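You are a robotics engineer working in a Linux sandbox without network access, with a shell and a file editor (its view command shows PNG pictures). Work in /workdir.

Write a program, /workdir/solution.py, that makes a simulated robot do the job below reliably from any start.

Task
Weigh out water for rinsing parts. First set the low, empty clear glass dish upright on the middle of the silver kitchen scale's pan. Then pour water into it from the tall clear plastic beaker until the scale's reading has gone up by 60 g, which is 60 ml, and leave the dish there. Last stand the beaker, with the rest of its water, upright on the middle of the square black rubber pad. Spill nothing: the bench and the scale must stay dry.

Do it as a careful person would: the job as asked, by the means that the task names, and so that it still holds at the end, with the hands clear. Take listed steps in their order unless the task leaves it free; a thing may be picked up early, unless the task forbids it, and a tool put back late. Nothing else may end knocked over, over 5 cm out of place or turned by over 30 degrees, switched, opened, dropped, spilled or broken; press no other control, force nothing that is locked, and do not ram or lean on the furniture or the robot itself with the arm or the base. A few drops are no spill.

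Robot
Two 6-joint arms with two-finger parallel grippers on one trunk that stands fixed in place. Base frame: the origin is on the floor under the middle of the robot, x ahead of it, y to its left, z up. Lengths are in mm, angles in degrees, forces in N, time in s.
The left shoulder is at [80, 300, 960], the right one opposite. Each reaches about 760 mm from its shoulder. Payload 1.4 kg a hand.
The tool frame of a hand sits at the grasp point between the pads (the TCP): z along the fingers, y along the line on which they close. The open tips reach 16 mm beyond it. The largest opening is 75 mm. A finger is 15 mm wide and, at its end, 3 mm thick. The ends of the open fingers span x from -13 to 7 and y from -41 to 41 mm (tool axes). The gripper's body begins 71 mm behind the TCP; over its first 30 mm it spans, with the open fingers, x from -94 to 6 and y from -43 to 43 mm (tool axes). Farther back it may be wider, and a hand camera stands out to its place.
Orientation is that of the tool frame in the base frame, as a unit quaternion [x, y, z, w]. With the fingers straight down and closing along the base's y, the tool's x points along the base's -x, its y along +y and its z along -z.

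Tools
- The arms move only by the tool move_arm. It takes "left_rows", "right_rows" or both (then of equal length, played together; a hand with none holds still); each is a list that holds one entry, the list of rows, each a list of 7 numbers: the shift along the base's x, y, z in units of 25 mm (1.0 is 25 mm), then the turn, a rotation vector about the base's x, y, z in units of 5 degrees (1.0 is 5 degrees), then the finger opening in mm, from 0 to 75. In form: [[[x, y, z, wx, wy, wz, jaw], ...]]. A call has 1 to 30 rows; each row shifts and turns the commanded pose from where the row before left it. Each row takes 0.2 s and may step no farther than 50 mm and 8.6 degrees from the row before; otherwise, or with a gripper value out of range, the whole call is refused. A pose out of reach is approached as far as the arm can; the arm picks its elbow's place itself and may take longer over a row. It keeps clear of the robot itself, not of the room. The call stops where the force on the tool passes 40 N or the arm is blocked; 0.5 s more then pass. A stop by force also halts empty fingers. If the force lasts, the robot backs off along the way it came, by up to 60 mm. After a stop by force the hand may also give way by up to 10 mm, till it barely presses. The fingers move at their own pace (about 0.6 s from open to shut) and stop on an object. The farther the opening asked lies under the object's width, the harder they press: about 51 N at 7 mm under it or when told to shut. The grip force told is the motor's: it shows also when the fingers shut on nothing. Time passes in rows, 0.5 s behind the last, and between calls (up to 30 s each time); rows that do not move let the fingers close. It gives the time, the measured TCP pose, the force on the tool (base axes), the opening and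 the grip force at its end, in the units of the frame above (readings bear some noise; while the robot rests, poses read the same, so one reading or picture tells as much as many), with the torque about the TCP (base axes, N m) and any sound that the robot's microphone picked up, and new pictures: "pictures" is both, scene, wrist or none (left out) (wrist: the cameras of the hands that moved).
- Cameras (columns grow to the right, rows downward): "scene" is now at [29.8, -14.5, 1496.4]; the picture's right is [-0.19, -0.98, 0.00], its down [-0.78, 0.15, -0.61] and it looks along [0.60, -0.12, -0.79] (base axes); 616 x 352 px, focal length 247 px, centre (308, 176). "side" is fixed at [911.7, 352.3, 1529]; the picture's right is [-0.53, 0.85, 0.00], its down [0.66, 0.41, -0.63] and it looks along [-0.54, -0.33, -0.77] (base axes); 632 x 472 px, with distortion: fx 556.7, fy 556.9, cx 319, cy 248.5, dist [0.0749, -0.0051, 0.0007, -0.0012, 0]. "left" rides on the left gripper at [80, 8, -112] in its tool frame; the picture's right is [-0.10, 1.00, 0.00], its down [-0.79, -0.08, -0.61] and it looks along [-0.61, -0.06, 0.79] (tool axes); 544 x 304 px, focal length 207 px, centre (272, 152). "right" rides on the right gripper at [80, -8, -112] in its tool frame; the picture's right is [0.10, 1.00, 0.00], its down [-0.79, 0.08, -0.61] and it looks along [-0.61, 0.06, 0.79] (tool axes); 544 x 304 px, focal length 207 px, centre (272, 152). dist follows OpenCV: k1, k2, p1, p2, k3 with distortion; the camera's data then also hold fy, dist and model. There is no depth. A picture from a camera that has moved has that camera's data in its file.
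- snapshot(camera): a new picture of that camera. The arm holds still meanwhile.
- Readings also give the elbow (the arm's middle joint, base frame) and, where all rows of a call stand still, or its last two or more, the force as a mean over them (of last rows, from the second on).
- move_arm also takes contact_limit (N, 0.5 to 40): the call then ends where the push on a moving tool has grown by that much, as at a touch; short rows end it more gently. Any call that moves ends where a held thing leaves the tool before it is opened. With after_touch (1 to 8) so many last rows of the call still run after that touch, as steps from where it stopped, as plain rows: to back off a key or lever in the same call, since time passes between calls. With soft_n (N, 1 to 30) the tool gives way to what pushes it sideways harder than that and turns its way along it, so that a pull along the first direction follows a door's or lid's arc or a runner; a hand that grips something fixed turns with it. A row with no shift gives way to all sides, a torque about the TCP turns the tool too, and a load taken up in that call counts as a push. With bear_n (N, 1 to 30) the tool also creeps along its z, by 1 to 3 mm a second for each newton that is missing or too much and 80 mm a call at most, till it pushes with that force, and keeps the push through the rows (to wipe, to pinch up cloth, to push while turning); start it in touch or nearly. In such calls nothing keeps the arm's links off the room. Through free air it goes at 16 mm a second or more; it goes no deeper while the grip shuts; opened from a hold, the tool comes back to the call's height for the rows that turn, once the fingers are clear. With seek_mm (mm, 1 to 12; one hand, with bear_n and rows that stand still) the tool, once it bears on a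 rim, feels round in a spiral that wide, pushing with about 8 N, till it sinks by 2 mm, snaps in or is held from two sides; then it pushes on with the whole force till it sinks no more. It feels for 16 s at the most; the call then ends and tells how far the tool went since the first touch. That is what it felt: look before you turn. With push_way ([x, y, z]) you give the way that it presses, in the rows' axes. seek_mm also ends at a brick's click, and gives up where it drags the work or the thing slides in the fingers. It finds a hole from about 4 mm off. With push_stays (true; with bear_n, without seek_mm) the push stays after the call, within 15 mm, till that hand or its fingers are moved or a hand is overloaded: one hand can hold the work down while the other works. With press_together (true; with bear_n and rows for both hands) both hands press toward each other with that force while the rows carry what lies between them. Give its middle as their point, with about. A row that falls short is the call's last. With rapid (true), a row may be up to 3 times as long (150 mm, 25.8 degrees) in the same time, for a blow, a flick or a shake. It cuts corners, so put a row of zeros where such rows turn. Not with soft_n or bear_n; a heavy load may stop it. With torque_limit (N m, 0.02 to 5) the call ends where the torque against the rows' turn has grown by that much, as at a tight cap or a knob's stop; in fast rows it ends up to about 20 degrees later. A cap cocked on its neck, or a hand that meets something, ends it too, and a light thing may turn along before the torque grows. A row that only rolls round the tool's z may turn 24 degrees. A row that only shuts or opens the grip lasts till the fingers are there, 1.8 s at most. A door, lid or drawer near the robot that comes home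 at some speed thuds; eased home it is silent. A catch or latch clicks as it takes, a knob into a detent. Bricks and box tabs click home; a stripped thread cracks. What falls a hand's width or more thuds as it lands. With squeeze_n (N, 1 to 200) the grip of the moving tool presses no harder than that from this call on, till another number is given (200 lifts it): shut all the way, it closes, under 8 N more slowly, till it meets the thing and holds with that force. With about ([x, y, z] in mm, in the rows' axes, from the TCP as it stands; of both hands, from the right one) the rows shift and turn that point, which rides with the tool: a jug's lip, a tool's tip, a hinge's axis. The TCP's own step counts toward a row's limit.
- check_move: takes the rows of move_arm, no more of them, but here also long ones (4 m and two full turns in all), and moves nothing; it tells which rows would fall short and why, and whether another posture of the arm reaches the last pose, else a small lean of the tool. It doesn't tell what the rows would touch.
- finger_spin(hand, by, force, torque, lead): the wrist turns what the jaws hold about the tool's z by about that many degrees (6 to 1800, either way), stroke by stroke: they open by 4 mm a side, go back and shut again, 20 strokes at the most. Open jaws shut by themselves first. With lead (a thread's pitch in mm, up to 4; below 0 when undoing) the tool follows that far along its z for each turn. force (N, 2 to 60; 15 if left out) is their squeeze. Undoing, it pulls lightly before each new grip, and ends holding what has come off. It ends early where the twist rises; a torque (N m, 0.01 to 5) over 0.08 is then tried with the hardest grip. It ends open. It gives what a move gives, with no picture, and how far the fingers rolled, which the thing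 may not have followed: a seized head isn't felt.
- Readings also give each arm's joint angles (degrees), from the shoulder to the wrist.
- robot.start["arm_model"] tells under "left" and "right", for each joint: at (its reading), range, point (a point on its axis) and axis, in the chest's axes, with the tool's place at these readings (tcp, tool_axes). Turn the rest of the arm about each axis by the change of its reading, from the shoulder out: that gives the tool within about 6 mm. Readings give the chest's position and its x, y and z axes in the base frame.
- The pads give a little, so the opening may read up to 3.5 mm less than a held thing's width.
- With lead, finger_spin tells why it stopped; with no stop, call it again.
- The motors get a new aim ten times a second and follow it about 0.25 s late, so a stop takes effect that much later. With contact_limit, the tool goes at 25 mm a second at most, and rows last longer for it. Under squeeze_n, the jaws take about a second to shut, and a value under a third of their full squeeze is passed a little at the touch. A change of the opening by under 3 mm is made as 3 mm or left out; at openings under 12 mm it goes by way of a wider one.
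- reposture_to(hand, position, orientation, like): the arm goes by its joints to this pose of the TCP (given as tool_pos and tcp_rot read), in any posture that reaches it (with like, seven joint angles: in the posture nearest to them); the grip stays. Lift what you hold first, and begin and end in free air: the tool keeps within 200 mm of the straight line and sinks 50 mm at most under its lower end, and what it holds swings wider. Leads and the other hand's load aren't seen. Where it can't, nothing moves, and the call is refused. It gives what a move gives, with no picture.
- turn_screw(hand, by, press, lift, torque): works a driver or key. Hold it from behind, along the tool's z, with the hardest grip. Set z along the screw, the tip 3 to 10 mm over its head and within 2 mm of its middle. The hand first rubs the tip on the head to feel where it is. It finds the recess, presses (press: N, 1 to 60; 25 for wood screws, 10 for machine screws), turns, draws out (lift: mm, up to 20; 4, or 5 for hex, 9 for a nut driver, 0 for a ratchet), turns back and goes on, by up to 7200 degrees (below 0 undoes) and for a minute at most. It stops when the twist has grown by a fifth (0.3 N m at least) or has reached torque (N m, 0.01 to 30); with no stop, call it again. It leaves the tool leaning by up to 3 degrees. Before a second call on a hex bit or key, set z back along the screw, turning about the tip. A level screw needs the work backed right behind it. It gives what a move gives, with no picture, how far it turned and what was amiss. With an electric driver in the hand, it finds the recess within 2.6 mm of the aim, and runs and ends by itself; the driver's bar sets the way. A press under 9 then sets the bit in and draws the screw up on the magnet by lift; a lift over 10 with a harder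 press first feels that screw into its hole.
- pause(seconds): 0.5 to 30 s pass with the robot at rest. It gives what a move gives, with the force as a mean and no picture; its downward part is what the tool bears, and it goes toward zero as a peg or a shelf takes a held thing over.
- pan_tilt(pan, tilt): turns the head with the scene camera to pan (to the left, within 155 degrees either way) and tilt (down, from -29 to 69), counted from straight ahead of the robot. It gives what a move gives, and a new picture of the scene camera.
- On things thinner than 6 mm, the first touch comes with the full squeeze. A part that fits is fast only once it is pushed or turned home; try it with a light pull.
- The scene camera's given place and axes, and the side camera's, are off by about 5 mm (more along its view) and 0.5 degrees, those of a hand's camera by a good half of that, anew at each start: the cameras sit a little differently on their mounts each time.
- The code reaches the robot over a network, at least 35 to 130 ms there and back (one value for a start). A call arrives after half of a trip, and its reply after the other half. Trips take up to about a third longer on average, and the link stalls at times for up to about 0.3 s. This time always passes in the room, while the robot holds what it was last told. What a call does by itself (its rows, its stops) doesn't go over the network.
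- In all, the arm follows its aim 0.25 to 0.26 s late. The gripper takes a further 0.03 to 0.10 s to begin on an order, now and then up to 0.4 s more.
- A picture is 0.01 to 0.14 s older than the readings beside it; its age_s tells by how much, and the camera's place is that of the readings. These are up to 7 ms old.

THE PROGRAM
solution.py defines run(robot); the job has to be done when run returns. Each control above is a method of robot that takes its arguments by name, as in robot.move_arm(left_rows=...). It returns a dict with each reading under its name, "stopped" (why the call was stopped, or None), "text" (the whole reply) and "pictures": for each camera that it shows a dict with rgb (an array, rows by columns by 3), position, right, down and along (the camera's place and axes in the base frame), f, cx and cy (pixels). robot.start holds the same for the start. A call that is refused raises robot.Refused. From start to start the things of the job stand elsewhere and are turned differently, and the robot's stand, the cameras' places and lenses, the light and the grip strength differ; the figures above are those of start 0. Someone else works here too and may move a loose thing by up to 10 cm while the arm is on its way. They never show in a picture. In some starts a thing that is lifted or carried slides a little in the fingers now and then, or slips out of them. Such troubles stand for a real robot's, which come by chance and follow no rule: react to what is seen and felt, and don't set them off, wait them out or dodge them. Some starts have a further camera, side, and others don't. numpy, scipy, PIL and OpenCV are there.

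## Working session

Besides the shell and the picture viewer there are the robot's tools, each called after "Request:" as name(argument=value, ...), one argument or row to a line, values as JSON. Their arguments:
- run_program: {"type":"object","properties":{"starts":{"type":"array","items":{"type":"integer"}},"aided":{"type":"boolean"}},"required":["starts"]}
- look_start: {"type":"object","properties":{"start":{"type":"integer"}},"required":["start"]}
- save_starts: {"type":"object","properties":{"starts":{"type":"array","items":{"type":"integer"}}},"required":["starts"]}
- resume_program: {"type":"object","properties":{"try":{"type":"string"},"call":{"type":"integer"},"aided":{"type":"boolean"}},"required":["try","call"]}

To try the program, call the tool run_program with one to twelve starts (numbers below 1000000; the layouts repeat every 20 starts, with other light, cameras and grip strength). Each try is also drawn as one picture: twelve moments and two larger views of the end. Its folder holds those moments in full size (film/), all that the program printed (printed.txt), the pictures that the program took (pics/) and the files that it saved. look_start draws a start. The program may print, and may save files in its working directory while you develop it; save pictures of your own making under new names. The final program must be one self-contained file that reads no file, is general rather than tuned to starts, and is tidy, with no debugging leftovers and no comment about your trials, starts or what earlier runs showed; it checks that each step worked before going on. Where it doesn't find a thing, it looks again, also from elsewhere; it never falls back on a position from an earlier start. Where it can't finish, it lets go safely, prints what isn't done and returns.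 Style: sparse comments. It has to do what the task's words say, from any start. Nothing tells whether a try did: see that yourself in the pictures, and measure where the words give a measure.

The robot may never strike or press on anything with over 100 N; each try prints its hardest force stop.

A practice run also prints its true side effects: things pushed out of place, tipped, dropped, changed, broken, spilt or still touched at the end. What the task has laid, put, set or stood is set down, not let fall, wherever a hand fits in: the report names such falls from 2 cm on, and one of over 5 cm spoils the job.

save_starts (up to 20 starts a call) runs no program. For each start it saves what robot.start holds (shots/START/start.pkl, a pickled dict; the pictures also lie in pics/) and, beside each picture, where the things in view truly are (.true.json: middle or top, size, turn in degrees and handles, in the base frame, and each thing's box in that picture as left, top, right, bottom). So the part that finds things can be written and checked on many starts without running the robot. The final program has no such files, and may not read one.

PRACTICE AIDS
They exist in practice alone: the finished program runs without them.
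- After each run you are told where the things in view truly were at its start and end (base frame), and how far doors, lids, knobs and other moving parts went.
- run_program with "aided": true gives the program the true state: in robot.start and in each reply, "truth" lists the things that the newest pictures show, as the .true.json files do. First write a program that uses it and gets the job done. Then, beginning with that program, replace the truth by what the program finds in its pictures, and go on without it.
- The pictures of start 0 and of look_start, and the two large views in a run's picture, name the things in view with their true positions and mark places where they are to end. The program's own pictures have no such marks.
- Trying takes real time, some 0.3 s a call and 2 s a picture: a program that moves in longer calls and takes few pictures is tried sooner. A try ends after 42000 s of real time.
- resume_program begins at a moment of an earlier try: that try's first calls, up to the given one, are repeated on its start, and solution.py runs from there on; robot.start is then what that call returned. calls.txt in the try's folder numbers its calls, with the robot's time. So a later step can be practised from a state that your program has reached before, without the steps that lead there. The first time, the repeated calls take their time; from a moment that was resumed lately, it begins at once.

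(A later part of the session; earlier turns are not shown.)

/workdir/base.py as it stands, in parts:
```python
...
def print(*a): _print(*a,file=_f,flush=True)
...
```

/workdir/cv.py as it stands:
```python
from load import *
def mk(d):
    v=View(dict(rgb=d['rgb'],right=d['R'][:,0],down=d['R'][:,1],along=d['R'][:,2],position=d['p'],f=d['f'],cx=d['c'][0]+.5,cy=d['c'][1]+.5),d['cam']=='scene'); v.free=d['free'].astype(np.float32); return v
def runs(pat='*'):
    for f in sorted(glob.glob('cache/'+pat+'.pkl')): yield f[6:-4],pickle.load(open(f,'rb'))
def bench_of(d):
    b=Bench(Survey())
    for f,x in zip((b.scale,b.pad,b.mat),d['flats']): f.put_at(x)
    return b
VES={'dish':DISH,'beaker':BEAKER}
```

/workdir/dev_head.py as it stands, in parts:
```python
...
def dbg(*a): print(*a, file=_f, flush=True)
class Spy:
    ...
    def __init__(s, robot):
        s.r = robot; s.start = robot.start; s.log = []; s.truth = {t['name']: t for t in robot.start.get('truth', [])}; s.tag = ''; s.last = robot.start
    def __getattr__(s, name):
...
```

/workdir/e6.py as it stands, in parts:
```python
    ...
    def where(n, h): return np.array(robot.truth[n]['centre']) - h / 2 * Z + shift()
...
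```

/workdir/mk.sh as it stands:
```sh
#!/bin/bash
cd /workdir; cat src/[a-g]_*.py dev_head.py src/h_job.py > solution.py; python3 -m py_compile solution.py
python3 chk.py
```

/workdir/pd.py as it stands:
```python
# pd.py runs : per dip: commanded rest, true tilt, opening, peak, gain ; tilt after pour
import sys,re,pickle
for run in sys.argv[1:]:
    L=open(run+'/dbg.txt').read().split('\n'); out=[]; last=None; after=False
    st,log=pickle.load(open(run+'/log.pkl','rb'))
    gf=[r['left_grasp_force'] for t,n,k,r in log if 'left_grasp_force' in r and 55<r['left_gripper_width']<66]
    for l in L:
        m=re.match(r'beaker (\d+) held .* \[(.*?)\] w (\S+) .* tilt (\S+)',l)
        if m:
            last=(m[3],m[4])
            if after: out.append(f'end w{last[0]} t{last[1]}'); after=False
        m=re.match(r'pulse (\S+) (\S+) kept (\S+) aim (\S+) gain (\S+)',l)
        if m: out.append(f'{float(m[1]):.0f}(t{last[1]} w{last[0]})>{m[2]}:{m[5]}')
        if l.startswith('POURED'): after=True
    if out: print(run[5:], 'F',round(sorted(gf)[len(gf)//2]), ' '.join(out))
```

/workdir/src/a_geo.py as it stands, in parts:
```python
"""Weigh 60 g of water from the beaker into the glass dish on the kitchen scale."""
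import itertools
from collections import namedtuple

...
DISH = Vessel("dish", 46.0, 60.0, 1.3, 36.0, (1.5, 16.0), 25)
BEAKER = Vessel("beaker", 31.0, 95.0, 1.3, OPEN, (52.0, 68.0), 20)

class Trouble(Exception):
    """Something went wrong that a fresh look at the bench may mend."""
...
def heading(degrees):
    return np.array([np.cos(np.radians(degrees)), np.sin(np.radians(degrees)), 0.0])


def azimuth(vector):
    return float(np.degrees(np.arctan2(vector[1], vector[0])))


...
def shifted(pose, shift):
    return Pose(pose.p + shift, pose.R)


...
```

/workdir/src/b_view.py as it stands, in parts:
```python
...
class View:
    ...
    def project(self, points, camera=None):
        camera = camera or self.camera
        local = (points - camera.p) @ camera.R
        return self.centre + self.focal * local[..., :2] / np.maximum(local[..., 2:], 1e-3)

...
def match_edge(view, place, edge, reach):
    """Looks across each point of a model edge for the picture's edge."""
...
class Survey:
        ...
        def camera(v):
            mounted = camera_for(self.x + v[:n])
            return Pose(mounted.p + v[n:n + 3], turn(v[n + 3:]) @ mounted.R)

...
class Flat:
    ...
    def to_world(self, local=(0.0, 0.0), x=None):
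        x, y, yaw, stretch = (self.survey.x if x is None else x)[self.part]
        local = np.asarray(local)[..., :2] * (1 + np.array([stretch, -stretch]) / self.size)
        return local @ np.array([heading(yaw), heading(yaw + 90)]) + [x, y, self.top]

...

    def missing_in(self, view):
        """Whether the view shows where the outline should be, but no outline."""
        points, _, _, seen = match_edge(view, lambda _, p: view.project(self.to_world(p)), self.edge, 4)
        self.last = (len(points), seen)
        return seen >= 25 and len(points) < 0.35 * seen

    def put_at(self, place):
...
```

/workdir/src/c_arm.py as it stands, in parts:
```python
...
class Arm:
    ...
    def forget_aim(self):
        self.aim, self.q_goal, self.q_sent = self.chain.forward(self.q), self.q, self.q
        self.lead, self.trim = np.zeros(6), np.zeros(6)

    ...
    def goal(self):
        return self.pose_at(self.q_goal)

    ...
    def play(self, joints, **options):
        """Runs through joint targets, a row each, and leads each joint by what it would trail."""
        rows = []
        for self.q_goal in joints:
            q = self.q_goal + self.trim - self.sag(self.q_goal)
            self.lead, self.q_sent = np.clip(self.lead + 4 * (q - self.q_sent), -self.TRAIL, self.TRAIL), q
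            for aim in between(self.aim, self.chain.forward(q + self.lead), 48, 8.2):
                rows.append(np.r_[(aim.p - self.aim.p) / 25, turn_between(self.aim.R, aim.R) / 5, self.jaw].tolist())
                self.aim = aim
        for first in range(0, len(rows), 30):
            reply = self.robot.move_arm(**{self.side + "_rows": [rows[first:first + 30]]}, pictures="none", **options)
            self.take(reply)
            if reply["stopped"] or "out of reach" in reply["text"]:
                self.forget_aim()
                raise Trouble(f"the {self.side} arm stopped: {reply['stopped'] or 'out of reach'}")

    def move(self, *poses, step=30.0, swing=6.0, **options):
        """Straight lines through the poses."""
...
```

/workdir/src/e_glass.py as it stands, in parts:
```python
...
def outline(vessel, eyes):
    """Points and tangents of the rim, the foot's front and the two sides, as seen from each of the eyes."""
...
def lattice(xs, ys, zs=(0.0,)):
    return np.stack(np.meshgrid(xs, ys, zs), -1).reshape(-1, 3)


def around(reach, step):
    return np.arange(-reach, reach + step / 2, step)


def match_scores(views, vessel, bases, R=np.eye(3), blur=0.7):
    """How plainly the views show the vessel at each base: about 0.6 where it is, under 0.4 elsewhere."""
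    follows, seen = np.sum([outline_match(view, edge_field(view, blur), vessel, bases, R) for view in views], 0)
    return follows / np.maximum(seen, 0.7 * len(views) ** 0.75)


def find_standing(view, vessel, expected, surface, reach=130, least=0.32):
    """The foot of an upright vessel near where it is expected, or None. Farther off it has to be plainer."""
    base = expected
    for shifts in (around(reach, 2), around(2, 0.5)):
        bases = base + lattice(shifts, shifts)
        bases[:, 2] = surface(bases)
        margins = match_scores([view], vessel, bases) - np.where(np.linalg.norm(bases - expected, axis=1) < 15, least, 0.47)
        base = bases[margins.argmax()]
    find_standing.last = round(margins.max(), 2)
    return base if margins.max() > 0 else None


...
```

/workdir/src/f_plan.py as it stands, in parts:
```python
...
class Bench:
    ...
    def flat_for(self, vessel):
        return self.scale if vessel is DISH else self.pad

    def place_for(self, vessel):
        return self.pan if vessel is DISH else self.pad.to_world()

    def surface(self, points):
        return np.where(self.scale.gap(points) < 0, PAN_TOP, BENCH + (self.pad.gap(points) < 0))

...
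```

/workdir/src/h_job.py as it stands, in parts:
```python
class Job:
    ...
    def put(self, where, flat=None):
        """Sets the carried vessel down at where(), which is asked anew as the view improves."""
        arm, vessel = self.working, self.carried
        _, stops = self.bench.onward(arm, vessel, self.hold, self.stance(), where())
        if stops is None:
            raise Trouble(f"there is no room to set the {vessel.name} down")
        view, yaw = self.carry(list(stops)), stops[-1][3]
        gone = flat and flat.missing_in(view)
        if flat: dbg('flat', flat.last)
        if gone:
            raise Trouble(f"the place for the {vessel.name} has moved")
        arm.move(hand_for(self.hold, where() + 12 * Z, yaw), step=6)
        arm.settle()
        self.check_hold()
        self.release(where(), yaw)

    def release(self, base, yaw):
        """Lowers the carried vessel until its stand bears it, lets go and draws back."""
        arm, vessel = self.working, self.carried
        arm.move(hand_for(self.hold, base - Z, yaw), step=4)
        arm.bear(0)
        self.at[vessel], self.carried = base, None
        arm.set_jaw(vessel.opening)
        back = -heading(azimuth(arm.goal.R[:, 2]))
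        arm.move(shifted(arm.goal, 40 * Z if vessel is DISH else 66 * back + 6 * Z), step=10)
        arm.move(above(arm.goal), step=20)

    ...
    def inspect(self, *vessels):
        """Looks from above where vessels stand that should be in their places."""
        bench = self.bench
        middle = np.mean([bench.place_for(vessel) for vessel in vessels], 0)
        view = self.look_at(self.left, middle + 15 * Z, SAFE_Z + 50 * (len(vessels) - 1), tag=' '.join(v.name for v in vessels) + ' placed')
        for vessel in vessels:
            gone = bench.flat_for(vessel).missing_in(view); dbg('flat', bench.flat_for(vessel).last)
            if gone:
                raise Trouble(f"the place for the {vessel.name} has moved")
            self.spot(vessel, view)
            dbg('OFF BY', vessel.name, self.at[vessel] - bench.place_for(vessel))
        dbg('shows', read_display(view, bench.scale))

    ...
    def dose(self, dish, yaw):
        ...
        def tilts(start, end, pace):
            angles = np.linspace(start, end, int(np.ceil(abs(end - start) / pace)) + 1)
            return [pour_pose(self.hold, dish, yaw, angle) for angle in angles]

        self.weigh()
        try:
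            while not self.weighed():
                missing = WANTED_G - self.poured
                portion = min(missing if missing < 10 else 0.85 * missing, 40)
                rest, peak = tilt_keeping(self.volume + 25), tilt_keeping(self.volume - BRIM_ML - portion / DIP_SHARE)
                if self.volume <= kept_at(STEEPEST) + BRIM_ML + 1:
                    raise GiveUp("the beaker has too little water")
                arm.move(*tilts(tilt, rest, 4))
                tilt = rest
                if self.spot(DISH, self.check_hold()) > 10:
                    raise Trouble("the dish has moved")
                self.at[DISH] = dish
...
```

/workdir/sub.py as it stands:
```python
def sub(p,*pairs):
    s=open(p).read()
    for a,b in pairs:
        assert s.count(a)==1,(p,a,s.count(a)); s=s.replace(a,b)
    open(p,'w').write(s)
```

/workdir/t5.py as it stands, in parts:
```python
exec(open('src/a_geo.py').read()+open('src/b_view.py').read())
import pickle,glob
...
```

```bash
cd /workdir && cat > g7.py <<'E'
from cv import *
import collections
def fs(view,vessel,expected,surface,dzs,pen,reach=14):
    s=lattice(around(reach,1.5),around(reach,1.5),dzs); b=expected+s; b[:,2]=surface(b)+s[:,2]
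    sc=match_scores([view],vessel,b)-pen*s[:,2]**2; return b[sc.argmax()],sc.max()
res=collections.defaultdict(list); rng=np.random.default_rng(0)
for run,D in runs('01[67]*'):
    for d in D:
        w=d['tag'].split()
        if not w or w[0] not in VES or w[-1] not in ('near','ready','grip',w[0]) or w[0] not in d['truth']: continue
        V=VES[w[0]]; v=mk(d); B=bench_of(d); tr=d['truth'][w[0]][0]-V.height/2*Z
        row=[]; off=45*heading(rng.uniform(0,360))
        for dzs,pen in (([0.],0),(around(6,1.5),0.002),(around(8,2),0.001)):
            b,s=fs(v,V,tr,B.surface,dzs,pen); f=fs(v,V,tr+off,B.surface,dzs,pen)[1]
            e=b-tr; h=heading(azimuth(tr-v.camera.p)); row+=[s,f,e@h,e@np.cross(Z,h),e[2]]
        res[d['tag'],run.endswith('112')].append(row)
np.set_printoptions(precision=2)
for k,r in sorted(res.items()):
    r=np.array(r).reshape(len(r),3,5); print(k,len(r))
    for j in range(3): print('   true min/10%/med',np.percentile(r[:,j,0],[0,10,50]),'false med/90/max',np.percentile(r[:,j,1],[50,90,100]),'err mean',r[:,j,2:].mean(0),'sd',r[:,j,2:].std(0))
E
python3 g7.py
```

```text
('beaker', False) 41
   true min/10%/med [0.51 0.56 0.62] false med/90/max [0.13 0.19 0.23] err mean [ 0.74  1.31 -0.5 ] sd [2.56 1.87 0.  ]
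   true min/10%/med [0.51 0.59 0.64] false med/90/max [0.14 0.2  0.23] err mean [-0.51  1.16  1.48] sd [2.68 1.81 1.3 ]
   true min/10%/med [0.52 0.59 0.65] false med/90/max [0.15 0.21 0.24] err mean [-0.9   1.23  2.48] sd [2.7  1.79 1.93]
('beaker', True) 1
   true min/10%/med [0.63 0.63 0.63] false med/90/max [0.04 0.04 0.04] err mean [-4.23  3.66 -0.5 ] sd [0. 0. 0.]
   true min/10%/med [0.67 0.67 0.67] false med/90/max [0.06 0.06 0.06] err mean [-5.68  4.03  2.5 ] sd [0. 0. 0.]
   true min/10%/med [0.68 0.68 0.68] false med/90/max [0.06 0.06 0.06] err mean [-7.14  4.4   3.5 ] sd [0. 0. 0.]
('beaker grip', False) 22
   true min/10%/med [0.52 0.57 0.63] false med/90/max [0.14 0.22 0.24] err mean [ 0.99  0.49 -0.5 ] sd [2.58 1.45 0.  ]
   true min/10%/med [0.52 0.57 0.63] false med/90/max [0.16 0.26 0.32] err mean [ 0.99  0.49 -0.5 ] sd [2.58 1.45 0.  ]
   true min/10%/med [0.52 0.57 0.63] false med/90/max [0.19 0.28 0.35] err mean [ 0.99  0.49 -0.5 ] sd [2.58 1.45 0.  ]
('beaker near', False) 22
   true min/10%/med [0.43 0.49 0.55] false med/90/max [0.22 0.27 0.31] err mean [-0.5   0.49 -0.5 ] sd [2.4  1.37 0.  ]
   true min/10%/med [0.43 0.49 0.55] false med/90/max [0.26 0.3  0.38] err mean [-0.34  0.5  -0.43] sd [2.5  1.38 0.31]
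   true min/10%/med [0.43 0.49 0.55] false med/90/max [0.26 0.32 0.39] err mean [-0.5   0.49 -0.5 ] sd [2.4  1.37 0.  ]
('beaker ready', False) 22
   true min/10%/med [0.37 0.45 0.54] false med/90/max [0.24 0.32 0.44] err mean [-1.39  0.35 -0.5 ] sd [2.35 1.2  0.  ]
   true min/10%/med [0.37 0.45 0.54] false med/90/max [0.27 0.36 0.44] err mean [-1.39  0.35 -0.5 ] sd [2.35 1.2  0.  ]
   true min/10%/med [0.37 0.45 0.54] false med/90/max [0.29 0.36 0.44] err mean [-1.39  0.35 -0.5 ] sd [2.35 1.2  0.  ]
('dish', False) 39
   true min/10%/med [0.61 0.64 0.73] false med/90/max [0.11 0.19 0.32] err mean [-0.11  0.96  0.  ] sd [1.68 1.56 0.  ]
   true min/10%/med [0.61 0.65 0.74] false med/90/max [0.11 0.2  0.32] err mean [-1.18  1.02  1.04] sd [1.85 1.22 0.97]
   true min/10%/med [0.61 0.65 0.74] false med/90/max [0.13 0.22 0.32] err mean [-1.59  0.93  1.64] sd [2.12 1.29 1.49]
('dish', True) 20
   true min/10%/med [0.57 0.58 0.6 ] false med/90/max [0.08 0.14 0.17] err mean [-0.67  1.29  0.  ] sd [1.8  1.29 0.  ]
   true min/10%/med [0.57 0.58 0.6 ] false med/90/max [0.09 0.14 0.18] err mean [-0.2   1.36 -0.45] sd [1.89 1.32 0.69]
   true min/10%/med [0.57 0.58 0.6 ] false med/90/max [0.09 0.16 0.24] err mean [ 0.44  1.44 -0.7 ] sd [2.43 1.11 1.14]
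('dish grip', False) 17
   true min/10%/med [0.49 0.5  0.61] false med/90/max [0.23 0.37 0.53] err mean [1.75 0.24 0.  ] sd [3.29 2.13 0.  ]
   true min/10%/med [0.49 0.54 0.61] false med/90/max [0.26 0.38 0.53] err mean [2.08 0.37 0.44] sd [3.35 2.07 0.68]
   true min/10%/med [0.49 0.54 0.61] false med/90/max [0.25 0.39 0.53] err mean [2.19 0.49 0.59] sd [3.34 2.05 0.91]
('dish grip', True) 3
   true min/10%/med [0.23 0.24 0.29] false med/90/max [0.11 0.11 0.11] err mean [ 6.82 -9.97 -0.67] sd [1.73 1.71 0.94]
   true min/10%/med [0.46 0.46 0.47] false med/90/max [0.11 0.16 0.17] err mean [-2.58 -9.21  3.83] sd [1.24 1.35 0.62]
   true min/10%/med [0.47 0.48 0.5 ] false med/90/max [0.12 0.15 0.15] err mean [-1.91 -9.43  4.  ] sd [1.08 1.61 0.  ]
('dish near', False) 20
   true min/10%/med [0.53 0.57 0.63] false med/90/max [0.16 0.21 0.3 ] err mean [-0.03  0.74  0.  ] sd [3.06 1.6  0.  ]
   true min/10%/med [0.53 0.58 0.63] false med/90/max [0.19 0.31 0.37] err mean [0.03 0.73 0.  ] sd [3.74 1.55 0.67]
   true min/10%/med [0.53 0.58 0.63] false med/90/max [0.21 0.33 0.38] err mean [ 0.48  0.64 -0.1 ] sd [4.01 1.58 0.77]
('dish near', True) 19
   true min/10%/med [0.57 0.58 0.6 ] false med/90/max [0.12 0.17 0.18] err mean [-3.33  0.2   0.  ] sd [0.85 1.01 0.  ]
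   true min/10%/med [0.57 0.58 0.6 ] false med/90/max [0.23 0.31 0.33] err mean [ 0.67  0.19 -0.63] sd [4.94 0.77 0.74]
   true min/10%/med [0.57 0.58 0.6 ] false med/90/max [0.25 0.32 0.34] err mean [-1.74  0.14 -0.32] sd [4.31 0.93 0.73]
('dish ready', False) 18
   true min/10%/med [0.32 0.58 0.66] false med/90/max [0.19 0.25 0.29] err mean [-1.01  0.43  0.  ] sd [3.69 1.67 0.  ]
   true min/10%/med [0.59 0.62 0.68] false med/90/max [0.24 0.3  0.37] err mean [-1.22  0.67  0.33] sd [2.88 1.67 1.18]
   true min/10%/med [0.59 0.62 0.68] false med/90/max [0.25 0.33 0.37] err mean [-1.58  0.65  0.44] sd [3.21 1.63 1.57]
('dish ready', True) 19
   true min/10%/med [0.18 0.21 0.3 ] false med/90/max [0.14 0.22 0.34] err mean [-0.18 -5.94  0.  ] sd [5.62 1.52 0.  ]
   true min/10%/med [0.52 0.53 0.57] false med/90/max [0.26 0.32 0.42] err mean [-2.16 -5.98  4.74] sd [2.09 1.09 0.88]
   true min/10%/med [0.53 0.54 0.58] false med/90/max [0.29 0.35 0.4 ] err mean [-1.91 -5.93  4.84] sd [1.99 1.18 0.99]
```

```bash
cd /workdir && cp -r src src_v2 && python3 - <<'E'
from sub import sub
sub('src/a_geo.py',('(52.0, 68.0), 20)','(52.0, 68.0), 40)'))
sub('src/e_glass.py',
('''def find_standing(view, vessel, expected, surface, reach=130, least=0.32):
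    """The foot of an upright vessel near where it is expected, or None. Farther off it has to be plainer."""
    base = expected
    for shifts in (around(reach, 2), around(2, 0.5)):
        bases = base + lattice(shifts, shifts)
        bases[:, 2] = surface(bases)
        margins = match_scores([view], vessel, bases) - np.where(np.linalg.norm(bases - expected, axis=1) < 15, least, 0.47)
        base = bases[margins.argmax()]
''','''def find_standing(view, vessel, expected, surface, reach=130, least=0.35):
    """The foot of an upright vessel near where it is expected, or None. Farther off it has to be plainer."""
    base, height_errors = expected, around(6, 1.5)
    coarse = np.vstack([lattice(*[around(reach, 2)] * 2), lattice(*[around(14, 2)] * 2, height_errors)])
    for shifts in (coarse, lattice(*[around(2, 0.5)] * 2, height_errors)):
        bases = base + shifts
        bases[:, 2] = surface(bases)
        needed = np.where(np.linalg.norm(bases - expected, axis=1) < 15, least, 0.47) + 0.002 * shifts[:, 2] ** 2
        margins = match_scores([view], vessel, bases + shifts * Z) - needed
        base = bases[margins.argmax()]
'''))
sub('src/c_arm.py',
('''            if reply["stopped"] or "out of reach" in reply["text"]:
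                self.forget_aim()
                raise Trouble(f"the {self.side} arm stopped: {reply['stopped'] or 'out of reach'}")
''','''            if reply["stopped"] or f"{self.side} hand out of reach" in reply["text"]:
                self.halt(reply)

    def halt(self, reply):
        """Makes the measured pose the commanded one again, which a stop does by itself."""
        if not reply["stopped"]:
            with contextlib.suppress(self.robot.Refused):
                self.robot.reposture_to(hand=self.side, position=reply[self.side + "_tool_pos"],
                                        orientation=reply[self.side + "_tcp_rot"], like=reply[self.side + "_joint angles"])
        self.forget_aim()
        raise Trouble(f"the {self.side} arm stopped: {reply['stopped'] or 'out of reach'}")
'''))
sub('src/a_geo.py',('import itertools\n','import contextlib\nimport itertools\n'))
sub('src/h_job.py',
('portion = min(missing if missing < 10 else 0.85 * missing, 40)','portion = np.clip(0.7 * missing, min(missing, 6), 40)'),
('''        back = -heading(azimuth(arm.goal.R[:, 2]))
        arm.move(shifted(arm.goal, 40 * Z if vessel is DISH else 66 * back + 6 * Z), step=10)
''','''        back, up = (12, 40) if vessel is DISH else (66, 6)
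        arm.move(shifted(arm.goal, up * Z - back * heading(azimuth(arm.goal.R[:, 2]))), step=10)
'''))
sub('dev_head.py',("s.r = robot;","s.r = robot; s.Refused = robot.Refused;"))
E
cat > g8.py <<'E'
from cv import *
import collections
res=collections.defaultdict(list); rng=np.random.default_rng(0)
for run,D in runs('01[67]*'):
    if run.endswith('112'): continue
    for k,d in enumerate(D):
        w=d['tag'].split()
        if not w or w[-1] not in ('held','placed') or w[0] not in d['truth']: continue
        v=mk(d); B=bench_of(d); V=VES[w[0]]; fl=B.flat_for(V)
        if np.linalg.norm((d['truth'][w[0]][0]-B.place_for(V))[:2])>20: continue
        row=[]
        for reach in (4,8):
            for off in (0*Z,70*heading(rng.uniform(0,360))):
                p,_,_,seen=match_edge(v,lambda _,p:v.project(fl.to_world(p)+off),fl.edge,reach); row.append(len(p)/seen if seen>=25 else np.nan)
        res[w[0],w[-1]].append(row)
np.set_printoptions(precision=2)
for k,r in res.items():
    r=np.array(r); print(k,len(r),'checked',np.isfinite(r[:,0]).sum())
    for j,n in enumerate(('r4 true','r4 moved','r8 true','r8 moved')): print('   ',n,np.nanpercentile(r[:,j],[0,10,50,90,100]))
E
python3 g8.py
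```

```text
('dish', 'held') 32 checked 32
    r4 true [0.17 0.5  0.79 0.96 0.98]
    r4 moved [0.   0.05 0.15 0.35 0.49]
    r8 true [0.54 0.65 0.89 0.98 1.  ]
    r8 moved [0.11 0.21 0.43 0.62 0.68]
('dish', 'placed') 29 checked 29
    r4 true [0.98 0.98 1.   1.   1.  ]
    r4 moved [0.06 0.12 0.22 0.37 0.51]
    r8 true [1. 1. 1. 1. 1.]
    r8 moved [0.19 0.24 0.4  0.55 0.64]
('beaker', 'held') 55 checked 48
    r4 true [0.54 0.71 0.94 1.   1.  ]
    r4 moved [0.   0.05 0.2  0.58 0.78]
    r8 true [0.67 0.76 0.97 1.   1.  ]
    r8 moved [0.03 0.17 0.31 0.63 0.92]
('beaker', 'placed') 19 checked 19
    r4 true [0.9  0.96 0.98 1.   1.  ]
    r4 moved [0.1  0.12 0.2  0.36 0.38]
    r8 true [0.94 0.98 0.98 1.   1.  ]
    r8 moved [0.17 0.23 0.34 0.51 0.6 ]
```

```bash
cd /workdir && python3 - <<'E'
from sub import sub
sub('src/b_view.py',
('''    def missing_in(self, view):
        """Whether the view shows where the outline should be, but no outline."""
        points, _, _, seen = match_edge(view, lambda _, p: view.project(self.to_world(p)), self.edge, 4)
        self.last = (len(points), seen)
        return seen >= 25 and len(points) < 0.35 * seen
''','''    def confirm(self, view, share):
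        """Makes sure that a view has so large a share of the outline where it should be."""
        points, _, _, seen = match_edge(view, lambda _, p: view.project(self.to_world(p)), self.edge, 8)
        if seen >= 25 and len(points) < share * seen:
            raise Trouble("the scale or the pad has moved")
'''))
sub('src/h_job.py',
('''        gone = flat and flat.missing_in(view)
        if flat: dbg('flat', flat.last)
        if gone:
            raise Trouble(f"the place for the {vessel.name} has moved")
''','''        if flat:
            flat.confirm(view, 0.45)
'''),
('''            gone = bench.flat_for(vessel).missing_in(view); dbg('flat', bench.flat_for(vessel).last)
            if gone:
                raise Trouble(f"the place for the {vessel.name} has moved")
''','''            bench.flat_for(vessel).confirm(view, 0.75)
'''))
E
./mk.sh
```

```text
undefined set() attrs set()
unused ['state'] ['X']
```

Request:
run_program(
  starts=[108,109,112,113,119],
  aided=true,
)

```text
start 108: the program ran to its end; ended at 119 s after 67 calls; force stops 0; side effects: none; picture: runs/018_start108/film.png
truly, at the start (base frame, mm): glass rinsing dish middle [686.0, -64.0, 790.0], turned -82.0 degrees; kitchen scale pan top [638.0, 130.0, 778.0], turned -90.0 degrees; plastic water beaker middle [484.0, -195.0, 808.0], turned -97.0 degrees; black rubber pad middle [510.0, -50.0, 760.0], turned 180.0 degrees; kitchen scale tare button middle [534.0, 75.0, 779.0], slid to -0.0 (shut 0.0, open 2.0)
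truly, at the end (base frame, mm): glass rinsing dish middle [664.0, 27.0, 803.0], turned -75.0 degrees; kitchen scale pan top [638.0, 130.0, 778.0], turned -90.0 degrees; plastic water beaker middle [484.0, -195.0, 808.0], turned -97.0 degrees; black rubber pad middle [510.0, -50.0, 760.0], turned 180.0 degrees; salmon soldering mat middle [525.0, -398.0, 761.0], turned 180.0 degrees; blue repaired board middle [550.0, -460.0, 764.0], turned -168.0 degrees; steel parts dish middle [590.0, 370.0, 781.0], turned 180.0 degrees; red precision screwdriver middle [697.0, -425.0, 819.0], turned 180.0 degrees; masking tape middle [570.0, 600.0, 772.0], turned 180.0 degrees; blue precision screwdriver middle [697.0, -453.0, 819.0], turned 180.0 degrees; yellow precision screwdriver middle [697.0, -481.0, 819.0], turned 180.0 degrees; amber flux bottle cap middle [599.0, -668.0, 820.0], turned 180.0 degrees; black driver stand middle [695.0, -450.0, 781.0], turned 180.0 degrees; glue bottle cap middle [681.0, -595.0, 824.0], turned 180.0 degrees; rosin bottle cap middle [650.0, -648.0, 829.0], turned 180.0 degrees; patterned cloth scrap middle [399.0, -720.0, 760.0], its own corners [[475.0, -706.0, 760.0], [364.0, -651.0, 760.0], [323.0, -734.0, 760.0], [435.0, -788.0, 760.0]], 100% lying open
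truly, parts that move: kitchen scale tare button slides from 0 (shut) to 2 (open) mm: -0 at the start, -0 to -0 on the way, -0 at the end; top bench drawer slides from 0 (shut) to 340 (open) mm: 0 at the start, 0 to 0 on the way, 0 at the end; shallow bench drawer slides from 0 (shut) to 340 (open) mm: 0 at the start, 0 to 0 on the way, 0 at the end; soldering heat knob turns from 0 (shut) to 90 (open) degrees: 0 at the start, 0 to 0 on the way, 0 at the end; left mouse button slides from 0 (shut) to 1 (open) mm: -0 at the start, -0 to -0 on the way, -0 at the end; desk fan speed dial turns from 0 (shut) to 120 (open) degrees: 0 at the start, 0 to 0 on the way, 0 at the end; desk fan vanes turns from 0 (shut) to 180 (open) degrees: -0 at the start, -0 to -0 on the way, -0 at the end; mouse wheel turns from 0 (shut) to 360 (open) degrees: -0 at the start, -0 to -0 on the way, -0 at the end
FAILED

start 109: the program ran to its end; ended at 207 s after 169 calls; force stops 0; side effects: none; picture: runs/018_start109/film.png
truly, at the start (base frame, mm): glass rinsing dish middle [675.0, -31.0, 790.0], turned -103.0 degrees; kitchen scale pan top [638.0, 130.0, 778.0], turned -90.0 degrees; plastic water beaker middle [528.0, -217.0, 808.0], turned 18.0 degrees; black rubber pad middle [510.0, -50.0, 760.0], turned -180.0 degrees; kitchen scale tare button middle [534.0, 75.0, 779.0], slid to -0.0 (shut 0.0, open 2.0)
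truly, at the end (base frame, mm): glass rinsing dish middle [637.0, 132.0, 808.0], turned -125.0 degrees; kitchen scale pan top [638.0, 130.0, 778.0], turned -90.0 degrees; plastic water beaker middle [513.0, -56.0, 809.0], turned 45.0 degrees; black rubber pad middle [510.0, -50.0, 760.0], turned -180.0 degrees; kitchen scale tare button middle [534.0, 75.0, 779.0], slid to -0.0 (shut 0.0, open 2.0); kitchen scale middle [620.0, 130.0, 769.0], turned -90.0 degrees; square processor chip middle [480.0, -475.0, 763.0], turned -172.0 degrees; black memory chip middle [502.0, -454.0, 763.0], turned -149.0 degrees; salmon soldering mat middle [525.0, -398.0, 761.0], turned -180.0 degrees; blue repaired board middle [550.0, -460.0, 764.0], turned -168.0 degrees; cut shield lid middle [590.0, -450.0, 763.0], turned -103.0 degrees; yellow oil bottle cap middle [585.0, -618.0, 828.0], turned -180.0 degrees; red precision screwdriver middle [697.0, -424.0, 819.0], turned 180.0 degrees; blue precision screwdriver middle [697.0, -452.0, 819.0], turned 180.0 degrees; yellow oil bottle middle [585.0, -618.0, 786.0], turned -180.0 degrees; yellow precision screwdriver middle [697.0, -480.0, 819.0], turned 180.0 degrees
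truly, parts that move: kitchen scale tare button slides from 0 (shut) to 2 (open) mm: -0 at the start, -0 to -0 on the way, -0 at the end; top bench drawer slides from 0 (shut) to 340 (open) mm: 0 at the start, 0 to 0 on the way, 0 at the end; soldering heat knob turns from 0 (shut) to 90 (open) degrees: 0 at the start, 0 to 0 on the way, 0 at the end; desk fan speed dial turns from 0 (shut) to 120 (open) degrees: 0 at the start, 0 to 0 on the way, 0 at the end; desk fan vanes turns from 0 (shut) to 180 (open) degrees: -0 at the start, -0 to -0 on the way, -0 at the end; shallow bench drawer slides from 0 (shut) to 340 (open) mm: 0 at the start, 0 to 0 on the way, 0 at the end; middle bench drawer slides from 0 (shut) to 340 (open) mm: 0 at the start, 0 to 0 on the way, 0 at the end

start 112: the program ran to its end; ended at 234 s after 202 calls; force stops 0; side effects: none; picture: runs/018_start112/film.png
truly, at the start (base frame, mm): glass rinsing dish middle [687.0, -27.0, 790.0], turned 2.0 degrees; kitchen scale pan top [638.0, 180.0, 778.0], turned -90.0 degrees; plastic water beaker middle [494.0, -174.0, 808.0], turned 64.0 degrees; black rubber pad middle [514.0, -17.0, 760.0], turned 85.0 degrees; kitchen scale tare button middle [534.0, 125.0, 779.0], slid to -0.0 (shut 0.0, open 2.0)
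truly, at the end (base frame, mm): glass rinsing dish middle [637.0, 175.0, 808.0], turned -7.0 degrees; kitchen scale pan top [638.0, 180.0, 778.0], turned -90.0 degrees; plastic water beaker middle [512.0, -16.0, 809.0], turned 76.0 degrees; black rubber pad middle [514.0, -17.0, 760.0], turned 85.0 degrees; kitchen scale tare button middle [534.0, 125.0, 779.0], slid to -0.0 (shut 0.0, open 2.0); kitchen scale middle [620.0, 180.0, 769.0], turned -90.0 degrees; square processor chip middle [480.0, -425.0, 763.0], turned -172.0 degrees; salmon soldering mat middle [525.0, -348.0, 761.0], turned 180.0 degrees; blue repaired board middle [550.0, -410.0, 764.0], turned -168.0 degrees; yellow oil bottle cap middle [584.0, -568.0, 828.0], turned 180.0 degrees; yellow oil bottle middle [584.0, -568.0, 786.0], turned 180.0 degrees; amber flux bottle cap middle [599.0, -618.0, 820.0], turned 180.0 degrees; blue precision screwdriver middle [697.0, -403.0, 819.0], turned 180.0 degrees; yellow precision screwdriver middle [697.0, -431.0, 819.0], turned 180.0 degrees; red precision screwdriver middle [697.0, -375.0, 819.0], turned 180.0 degrees; black computer mouse middle [423.0, -674.0, 777.0], turned 158.0 degrees
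truly, parts that move: kitchen scale tare button slides from 0 (shut) to 2 (open) mm: -0 at the start, -0 to -0 on the way, -0 at the end; left mouse button slides from 0 (shut) to 1 (open) mm: -0 at the start, -0 to -0 on the way, -0 at the end; shallow bench drawer slides from 0 (shut) to 340 (open) mm: 0 at the start, 0 to 0 on the way, 0 at the end; soldering heat knob turns from 0 (shut) to 90 (open) degrees: 0 at the start, 0 to 0 on the way, 0 at the end; top bench drawer slides from 0 (shut) to 340 (open) mm: 0 at the start, 0 to 0 on the way, 0 at the end; desk fan speed dial turns from 0 (shut) to 120 (open) degrees: 0 at the start, 0 to 0 on the way, 0 at the end; desk fan vanes turns from 0 (shut) to 180 (open) degrees: -0 at the start, -0 to -0 on the way, -0 at the end; middle bench drawer slides from 0 (shut) to 340 (open) mm: 0 at the start, 0 to 0 on the way, 0 at the end

start 113: the program ran to its end; ended at 66 s after 47 calls; force stops 0; side effects: none; picture: runs/018_start113/film.png
truly, at the start (base frame, mm): glass rinsing dish middle [681.0, -126.0, 790.0], turned -89.0 degrees; kitchen scale pan top [638.0, 80.0, 778.0], turned -90.0 degrees; plastic water beaker middle [571.0, -247.0, 808.0], turned -106.0 degrees; black rubber pad middle [510.0, -100.0, 760.0], turned 180.0 degrees; steel parts dish middle [590.0, 320.0, 781.0], turned 180.0 degrees; kitchen scale tare button middle [534.0, 25.0, 779.0], slid to -0.0 (shut 0.0, open 2.0); masking tape middle [570.0, 550.0, 772.0], turned 180.0 degrees
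truly, at the end (base frame, mm): glass rinsing dish middle [640.0, 80.0, 808.0], turned -74.0 degrees; kitchen scale pan top [638.0, 80.0, 778.0], turned -90.0 degrees; plastic water beaker middle [571.0, -247.0, 808.0], turned -106.0 degrees; black rubber pad middle [510.0, -100.0, 760.0], turned 180.0 degrees; salmon soldering mat middle [525.0, -448.0, 761.0], turned 180.0 degrees; black memory chip middle [502.0, -504.0, 763.0], turned -149.0 degrees; square processor chip middle [480.0, -525.0, 763.0], turned -172.0 degrees; blue repaired board middle [550.0, -510.0, 764.0], turned -168.0 degrees; steel parts dish middle [590.0, 320.0, 781.0], turned 180.0 degrees; masking tape middle [570.0, 550.0, 772.0], turned 180.0 degrees; cut shield lid middle [590.0, -500.0, 763.0], turned -103.0 degrees; red precision screwdriver middle [697.0, -475.0, 819.0], turned 180.0 degrees; blue precision screwdriver middle [697.0, -503.0, 819.0], turned 180.0 degrees; yellow oil bottle cap middle [584.0, -668.0, 828.0], turned 180.0 degrees; yellow precision screwdriver middle [697.0, -531.0, 819.0], turned 180.0 degrees; black driver stand middle [695.0, -500.0, 781.0], turned 180.0 degrees
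truly, parts that move: kitchen scale tare button slides from 0 (shut) to 2 (open) mm: -0 at the start, -0 to -0 on the way, -0 at the end; top bench drawer slides from 0 (shut) to 340 (open) mm: 0 at the start, 0 to 0 on the way, 0 at the end; soldering heat knob turns from 0 (shut) to 90 (open) degrees: 0 at the start, 0 to 0 on the way, 0 at the end; curing start key slides from 0 (shut) to 2 (open) mm: -0 at the start, -0 to -0 on the way, -0 at the end; middle bench drawer slides from 0 (shut) to 340 (open) mm: 0 at the start, 0 to 0 on the way, 0 at the end; desk fan speed dial turns from 0 (shut) to 120 (open) degrees: 0 at the start, 0 to 0 on the way, 0 at the end; desk fan vanes turns from 0 (shut) to 180 (open) degrees: -0 at the start, -0 to -0 on the way, -0 at the end
FAILED

start 119: the program ran to its end; ended at 202 s after 166 calls; force stops 0; side effects: none; picture: runs/018_start119/film.png
truly, at the start (base frame, mm): glass rinsing dish middle [635.0, -29.0, 790.0], turned 64.0 degrees; kitchen scale pan top [588.0, 130.0, 778.0], turned -90.0 degrees; plastic water beaker middle [475.0, -176.0, 808.0], turned -8.0 degrees; black rubber pad middle [460.0, -50.0, 760.0], turned 180.0 degrees; kitchen scale tare button middle [484.0, 75.0, 779.0], slid to -0.0 (shut 0.0, open 2.0); kitchen scale middle [570.0, 130.0, 769.0], turned -90.0 degrees; salmon soldering mat middle [475.0, -398.0, 761.0], turned 180.0 degrees
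truly, at the end (base frame, mm): glass rinsing dish middle [592.0, 128.0, 808.0], turned 73.0 degrees; kitchen scale pan top [588.0, 130.0, 778.0], turned -90.0 degrees; plastic water beaker middle [464.0, -56.0, 809.0], turned -1.0 degrees; black rubber pad middle [460.0, -50.0, 760.0], turned 180.0 degrees; kitchen scale tare button middle [484.0, 75.0, 779.0], slid to -0.0 (shut 0.0, open 2.0); kitchen scale middle [570.0, 130.0, 769.0], turned -90.0 degrees; salmon soldering mat middle [475.0, -398.0, 761.0], turned 180.0 degrees; blue repaired board middle [500.0, -460.0, 764.0], turned -168.0 degrees; red precision screwdriver middle [647.0, -425.0, 819.0], turned 180.0 degrees; blue precision screwdriver middle [647.0, -453.0, 819.0], turned 180.0 degrees; yellow precision screwdriver middle [647.0, -481.0, 819.0], turned 180.0 degrees; yellow oil bottle cap middle [534.0, -618.0, 828.0], turned 180.0 degrees; yellow oil bottle middle [534.0, -618.0, 786.0], turned 180.0 degrees; black driver stand middle [645.0, -450.0, 781.0], turned 180.0 degrees; glue bottle cap middle [631.0, -595.0, 824.0], turned 180.0 degrees; blue soldering iron middle [755.0, 48.0, 794.0], turned 180.0 degrees
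truly, parts that move: kitchen scale tare button slides from 0 (shut) to 2 (open) mm: -0 at the start, -0 to -0 on the way, -0 at the end; top bench drawer slides from 0 (shut) to 340 (open) mm: 0 at the start, 0 to 0 on the way, 0 at the end; soldering heat knob turns from 0 (shut) to 90 (open) degrees: 0 at the start, 0 to 0 on the way, 0 at the end; desk fan speed dial turns from 0 (shut) to 120 (open) degrees: 0 at the start, 0 to 0 on the way, 0 at the end; left mouse button slides from 0 (shut) to 1 (open) mm: -0 at the start, -0 to -0 on the way, -0 at the end; shallow bench drawer slides from 0 (shut) to 340 (open) mm: 0 at the start, 0 to 0 on the way, 0 at the end; desk fan vanes turns from 0 (shut) to 180 (open) degrees: -0 at the start, -0 to -0 on the way, -0 at the end; middle bench drawer slides from 0 (shut) to 340 (open) mm: 0 at the start, 0 to 0 on the way, 0 at the end
```

```bash
cd /workdir && python3 sm.py runs/018_start*; python3 pd.py runs/018*; for s in 108 113; do echo == $s; grep -v '^  look' runs/018_start$s/dbg.txt | tail -32 | cut -c1-170; done
```

```text
== 018_start108 | take dish l 10.7; TROUBLE 37 the left arm stopped: the held thing left the tool; ERR dish guess@50 [-190.3 -239.1  -13. ]; NONE dish sure@52 -0.16; ERR dish guess@52 [ 13.9  -2.9 -13. ]; NONE dish sure@55 -0.13; ERR dish guess@55 [-130.3 -670.8  -13. ]; NONE dish sure@58 -0.25; ERR dish guess@58 [-50.3 325.2 -13. ]; NONE dish sure@61 -0.13; ERR dish guess@61 [-142.3 -581.8  -13. ]; NONE dish sure@64 -0.26; ERR dish guess@64 [  38.4 -601.3  -13. ]; NONE dish sure@66 -0.27; <run_path>.GiveUp: the dish can't be found standing on the bench; UNDONE ['the dish is not on the middle of the pan', '0 g are poured, not 60', 'the beaker is not on the middle | pulses  | min {'guess':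 0.19, 'sure': -0.27, 'spot': 0.25, 'held': 0.59} uncal 6
== 018_start109 | take dish l 13.4; OFF BY dish [-1.6 1.9 0. ]; shows None; take beaker l 14.0; POURED 61; OFF BY beaker [ 6.1 -5.5 0. ]; shows None; OFF BY dish [-0. 0.7 0. ]; OFF BY beaker [ 5. -5.5 0. ]; shows 91; UNDONE [] | pulses 0/40 16/40 38/31 3/6 4/3 | min {'guess': 0.4, 'sure': 0.27, 'spot': 0.08, 'held': 0.21} uncal 0
== 018_start112 | take dish l 13.6; OFF BY dish [-9.5 2.4 0. ]; shows None; take dish l 14.0; OFF BY dish [-2.5 -4.4 0. ]; shows None; take beaker l 14.0; POURED 60; OFF BY beaker [-1. 2.1 0. ]; shows None; OFF BY dish [-0.3 -6.1 0. ]; OFF BY beaker [-1.1 2.6 0. ]; shows 190; UNDONE [] | pulses 0/40 27/40 24/23 7/6 2/2 | min {'guess': 0.44, 'sure': 0.25, 'spot': 0.03, 'held': 0.27} uncal 4
== 018_start113 | take dish r 14.0; OFF BY dish [ 2.2 -0.1 0. ]; shows None; <run_path>.GiveUp: no arm can bring the beaker to its place; UNDONE ['0 g are poured, not 60', 'the beaker is not on the middle of the pad'] | pulses  | min {'guess': 0.47, 'sure': 0.24, 'spot': 0.21, 'held': 0.53} uncal 0
== 018_start119 | take dish l 14.0; OFF BY dish [ 3.6 -1.8 0. ]; shows None; take beaker l 14.0; POURED 62; OFF BY beaker [ 4.5 -5.5 0. ]; shows None; OFF BY dish [ 4.6 -3.8 0. ]; OFF BY beaker [ 4.9 -5.5 0. ]; shows 2; UNDONE [] | pulses 0/40 24/40 22/25 10/10 6/4 | min {'guess': 0.53, 'sure': 0.3, 'spot': 0.12, 'held': 0.36} uncal 5
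018_start109 F 40 29(t27 w60.6)>59.0:0 52(t49 w60.4)>70.7:16 63(t60 w60.4)>80.0:38 68(t66 w60.4)>77.5:3 70(t67 w60.4)>78.3:4 end w60.0 t12
018_start112 F 33 29(t29 w61.6)>59.0:0 52(t52 w61.6)>70.7:27 62(t62 w61.6)>75.6:24 66(t66 w61.5)>75.1:7 68(t68 w61.5)>75.1:2 end w61.5 t0
018_start119 F 32 29(t27 w61.2)>59.0:0 52(t50 w61.2)>70.7:24 62(t60 w61.2)>76.8:22 68(t66 w61.2)>77.8:10 70(t68 w60.9)>78.1:6 end w60.9 t2
== 108
dish 36 held 0.59 0.25 [-4.  41.5 55. ] w 6.6 off [-1.1  1.   0.1] [688.6 -63.8 795.1] err [ 4.4 -0.7  3.1] tilt 3
   ! 37 stopped in row 7 (left hand): the held thing left the tool; the commanded pose is now the measured one ['stopped in row 7 (left hand): the held thing left the too
TROUBLE 37 the left arm stopped: stopped in row 7 (left hand): the held thing left the tool; the commanded pose is now the measured one
beaker 48 guess 0.48 [ 480. -192.  760.] err [-2.3  2.8 -0.5] tilt 0
beaker 50 sure 0.25 [ 479.  -194.5  760. ] err [-3.3  0.4 -0.5] tilt 0
dish 50 guess 0.31 [ 472. -212.  760.] err [-190.3 -239.1  -13. ] tilt 21
dish 52 sure -0.16 None 
dish 52 guess 0.27 [676.  24. 760.] err [ 13.9  -2.9 -13. ] tilt 21
dish 55 sure -0.13 None 
dish 55 guess 0.26 [ 532. -644.  760.] err [-130.3 -670.8  -13. ] tilt 21
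dish 58 sure -0.25 None 
dish 58 guess 0.23 [612. 352. 760.] err [-50.3 325.2 -13. ] tilt 21
dish 61 sure -0.13 None 
dish 61 guess 0.21 [ 520. -556.  760.] err [-142.3 -581.8  -13. ] tilt 21
dish 64 sure -0.26 None 
dish 64 guess 0.19 [ 700. -576.  760.] err [  38.4 -601.3  -13. ] tilt 21
dish 66 sure -0.27 None 
Traceback (most recent call last):
  File "solution.py", line 1300, in run
    job.work()
    ~~~~~~~~^^
  File "solution.py", line 1278, in work
    self.survey_bench()
    ~~~~~~~~~~~~~~~~~^^
  File "solution.py", line 969, in survey_bench
    self.at[vessel] = self.search(vessel, views)
                      ~~~~~~~~~~~^^^^^^^^^^^^^^^
  File "solution.py", line 987, in search
    raise GiveUp(f"the {vessel.name} can't be found standing on the bench")
<run_path>.GiveUp: the dish can't be found standing on the bench

UNDONE ['the dish is not on the middle of the pan', '0 g are poured, not 60', 'the beaker is not on the middle of the pad']
== 113
beaker 12 guess 0.47 [ 568. -244.  760.] err [ 2.7 -1.7 -0.5] tilt 0
beaker 14 sure 0.24 [ 566.  -242.5  760. ] err [-0.2 -0.1 -0.5] tilt 0
dish 14 guess 0.47 [ 676. -120.  760.] err [-0.2  1.4  0. ] tilt 0
dish 16 sure 0.38 [ 675.  -120.5  760. ] err [-1.   1.2  0. ] tilt 0
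take dish right 14.0 [ 0.  43.5 52. ] 56 16
dish 18 spot 0.46 [ 674. -121.  760.] err [-2.1  0.7  0. ] tilt 0
dish 21 spot 0.33 [ 681.5 -118.5  760. ] err [5.3 3.4 0. ] tilt 0
dish 24 spot 0.37 [ 675.5 -120.5  760. ] err [-0.9  1.4  0. ] tilt 0
dish 26 spot 0.21 [ 677.5 -122.   760. ] err [1.1 0.2 0. ] tilt 0
dish 28 held 0.64 0.23 [-2.  42.5 50. ] w 6.5 off [ 1.3 -0.6 -0.2] [ 677.7 -120.2  762.4] err [4.3 4.1 1.4] tilt 2
dish 31 held 0.65 0.25 [ 0.  42.5 51. ] w 6.1 off [0.8 1.6 0.8] [ 675.5 -118.9  795.3] err [3.2 4.6 1.3] tilt 1
dish 34 held 0.67 0.33 [ 0.  43.5 51. ] w 6.1 off [-0.3 -0.1  0.6] [655.  -18.7 796. ] err [ 3.7 -0.4  1. ] tilt 1
dish 36 held 0.56 0.23 [ 6.  42.5 52. ] w 6.1 off [1.1 0.1 1.4] [628.9  80.8 796. ] err [-4.4 -0.1 -0. ] tilt 1
dish 38 held 0.53 0.34 [ 6.  41.5 51. ] w 6.1 off [ 0.2 -0.8  0.4] [632.8  83.9 791.1] err [-4.8 -1.2  0.1] tilt 1
dish 46 spot 0.36 [636.6  83.6 778. ] err [ 0.2 -0.1  0. ] tilt 0
OFF BY dish [ 2.2 -0.1  0. ]
shows None
Traceback (most recent call last):
  File "solution.py", line 1300, in run
    job.work()
    ~~~~~~~~^^
  File "solution.py", line 1283, in work
    self.pour()
    ~~~~~~~~~^^
  File "solution.py", line 1189, in pour
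    return self.relay(BEAKER)
           ~~~~~~~~~~^^^^^^^^
  File "solution.py", line 1119, in relay
    raise GiveUp(f"no arm can bring the {vessel.name} to its place")
<run_path>.GiveUp: no arm can bring the beaker to its place

UNDONE ['0 g are poured, not 60', 'the beaker is not on the middle of the pad']
```

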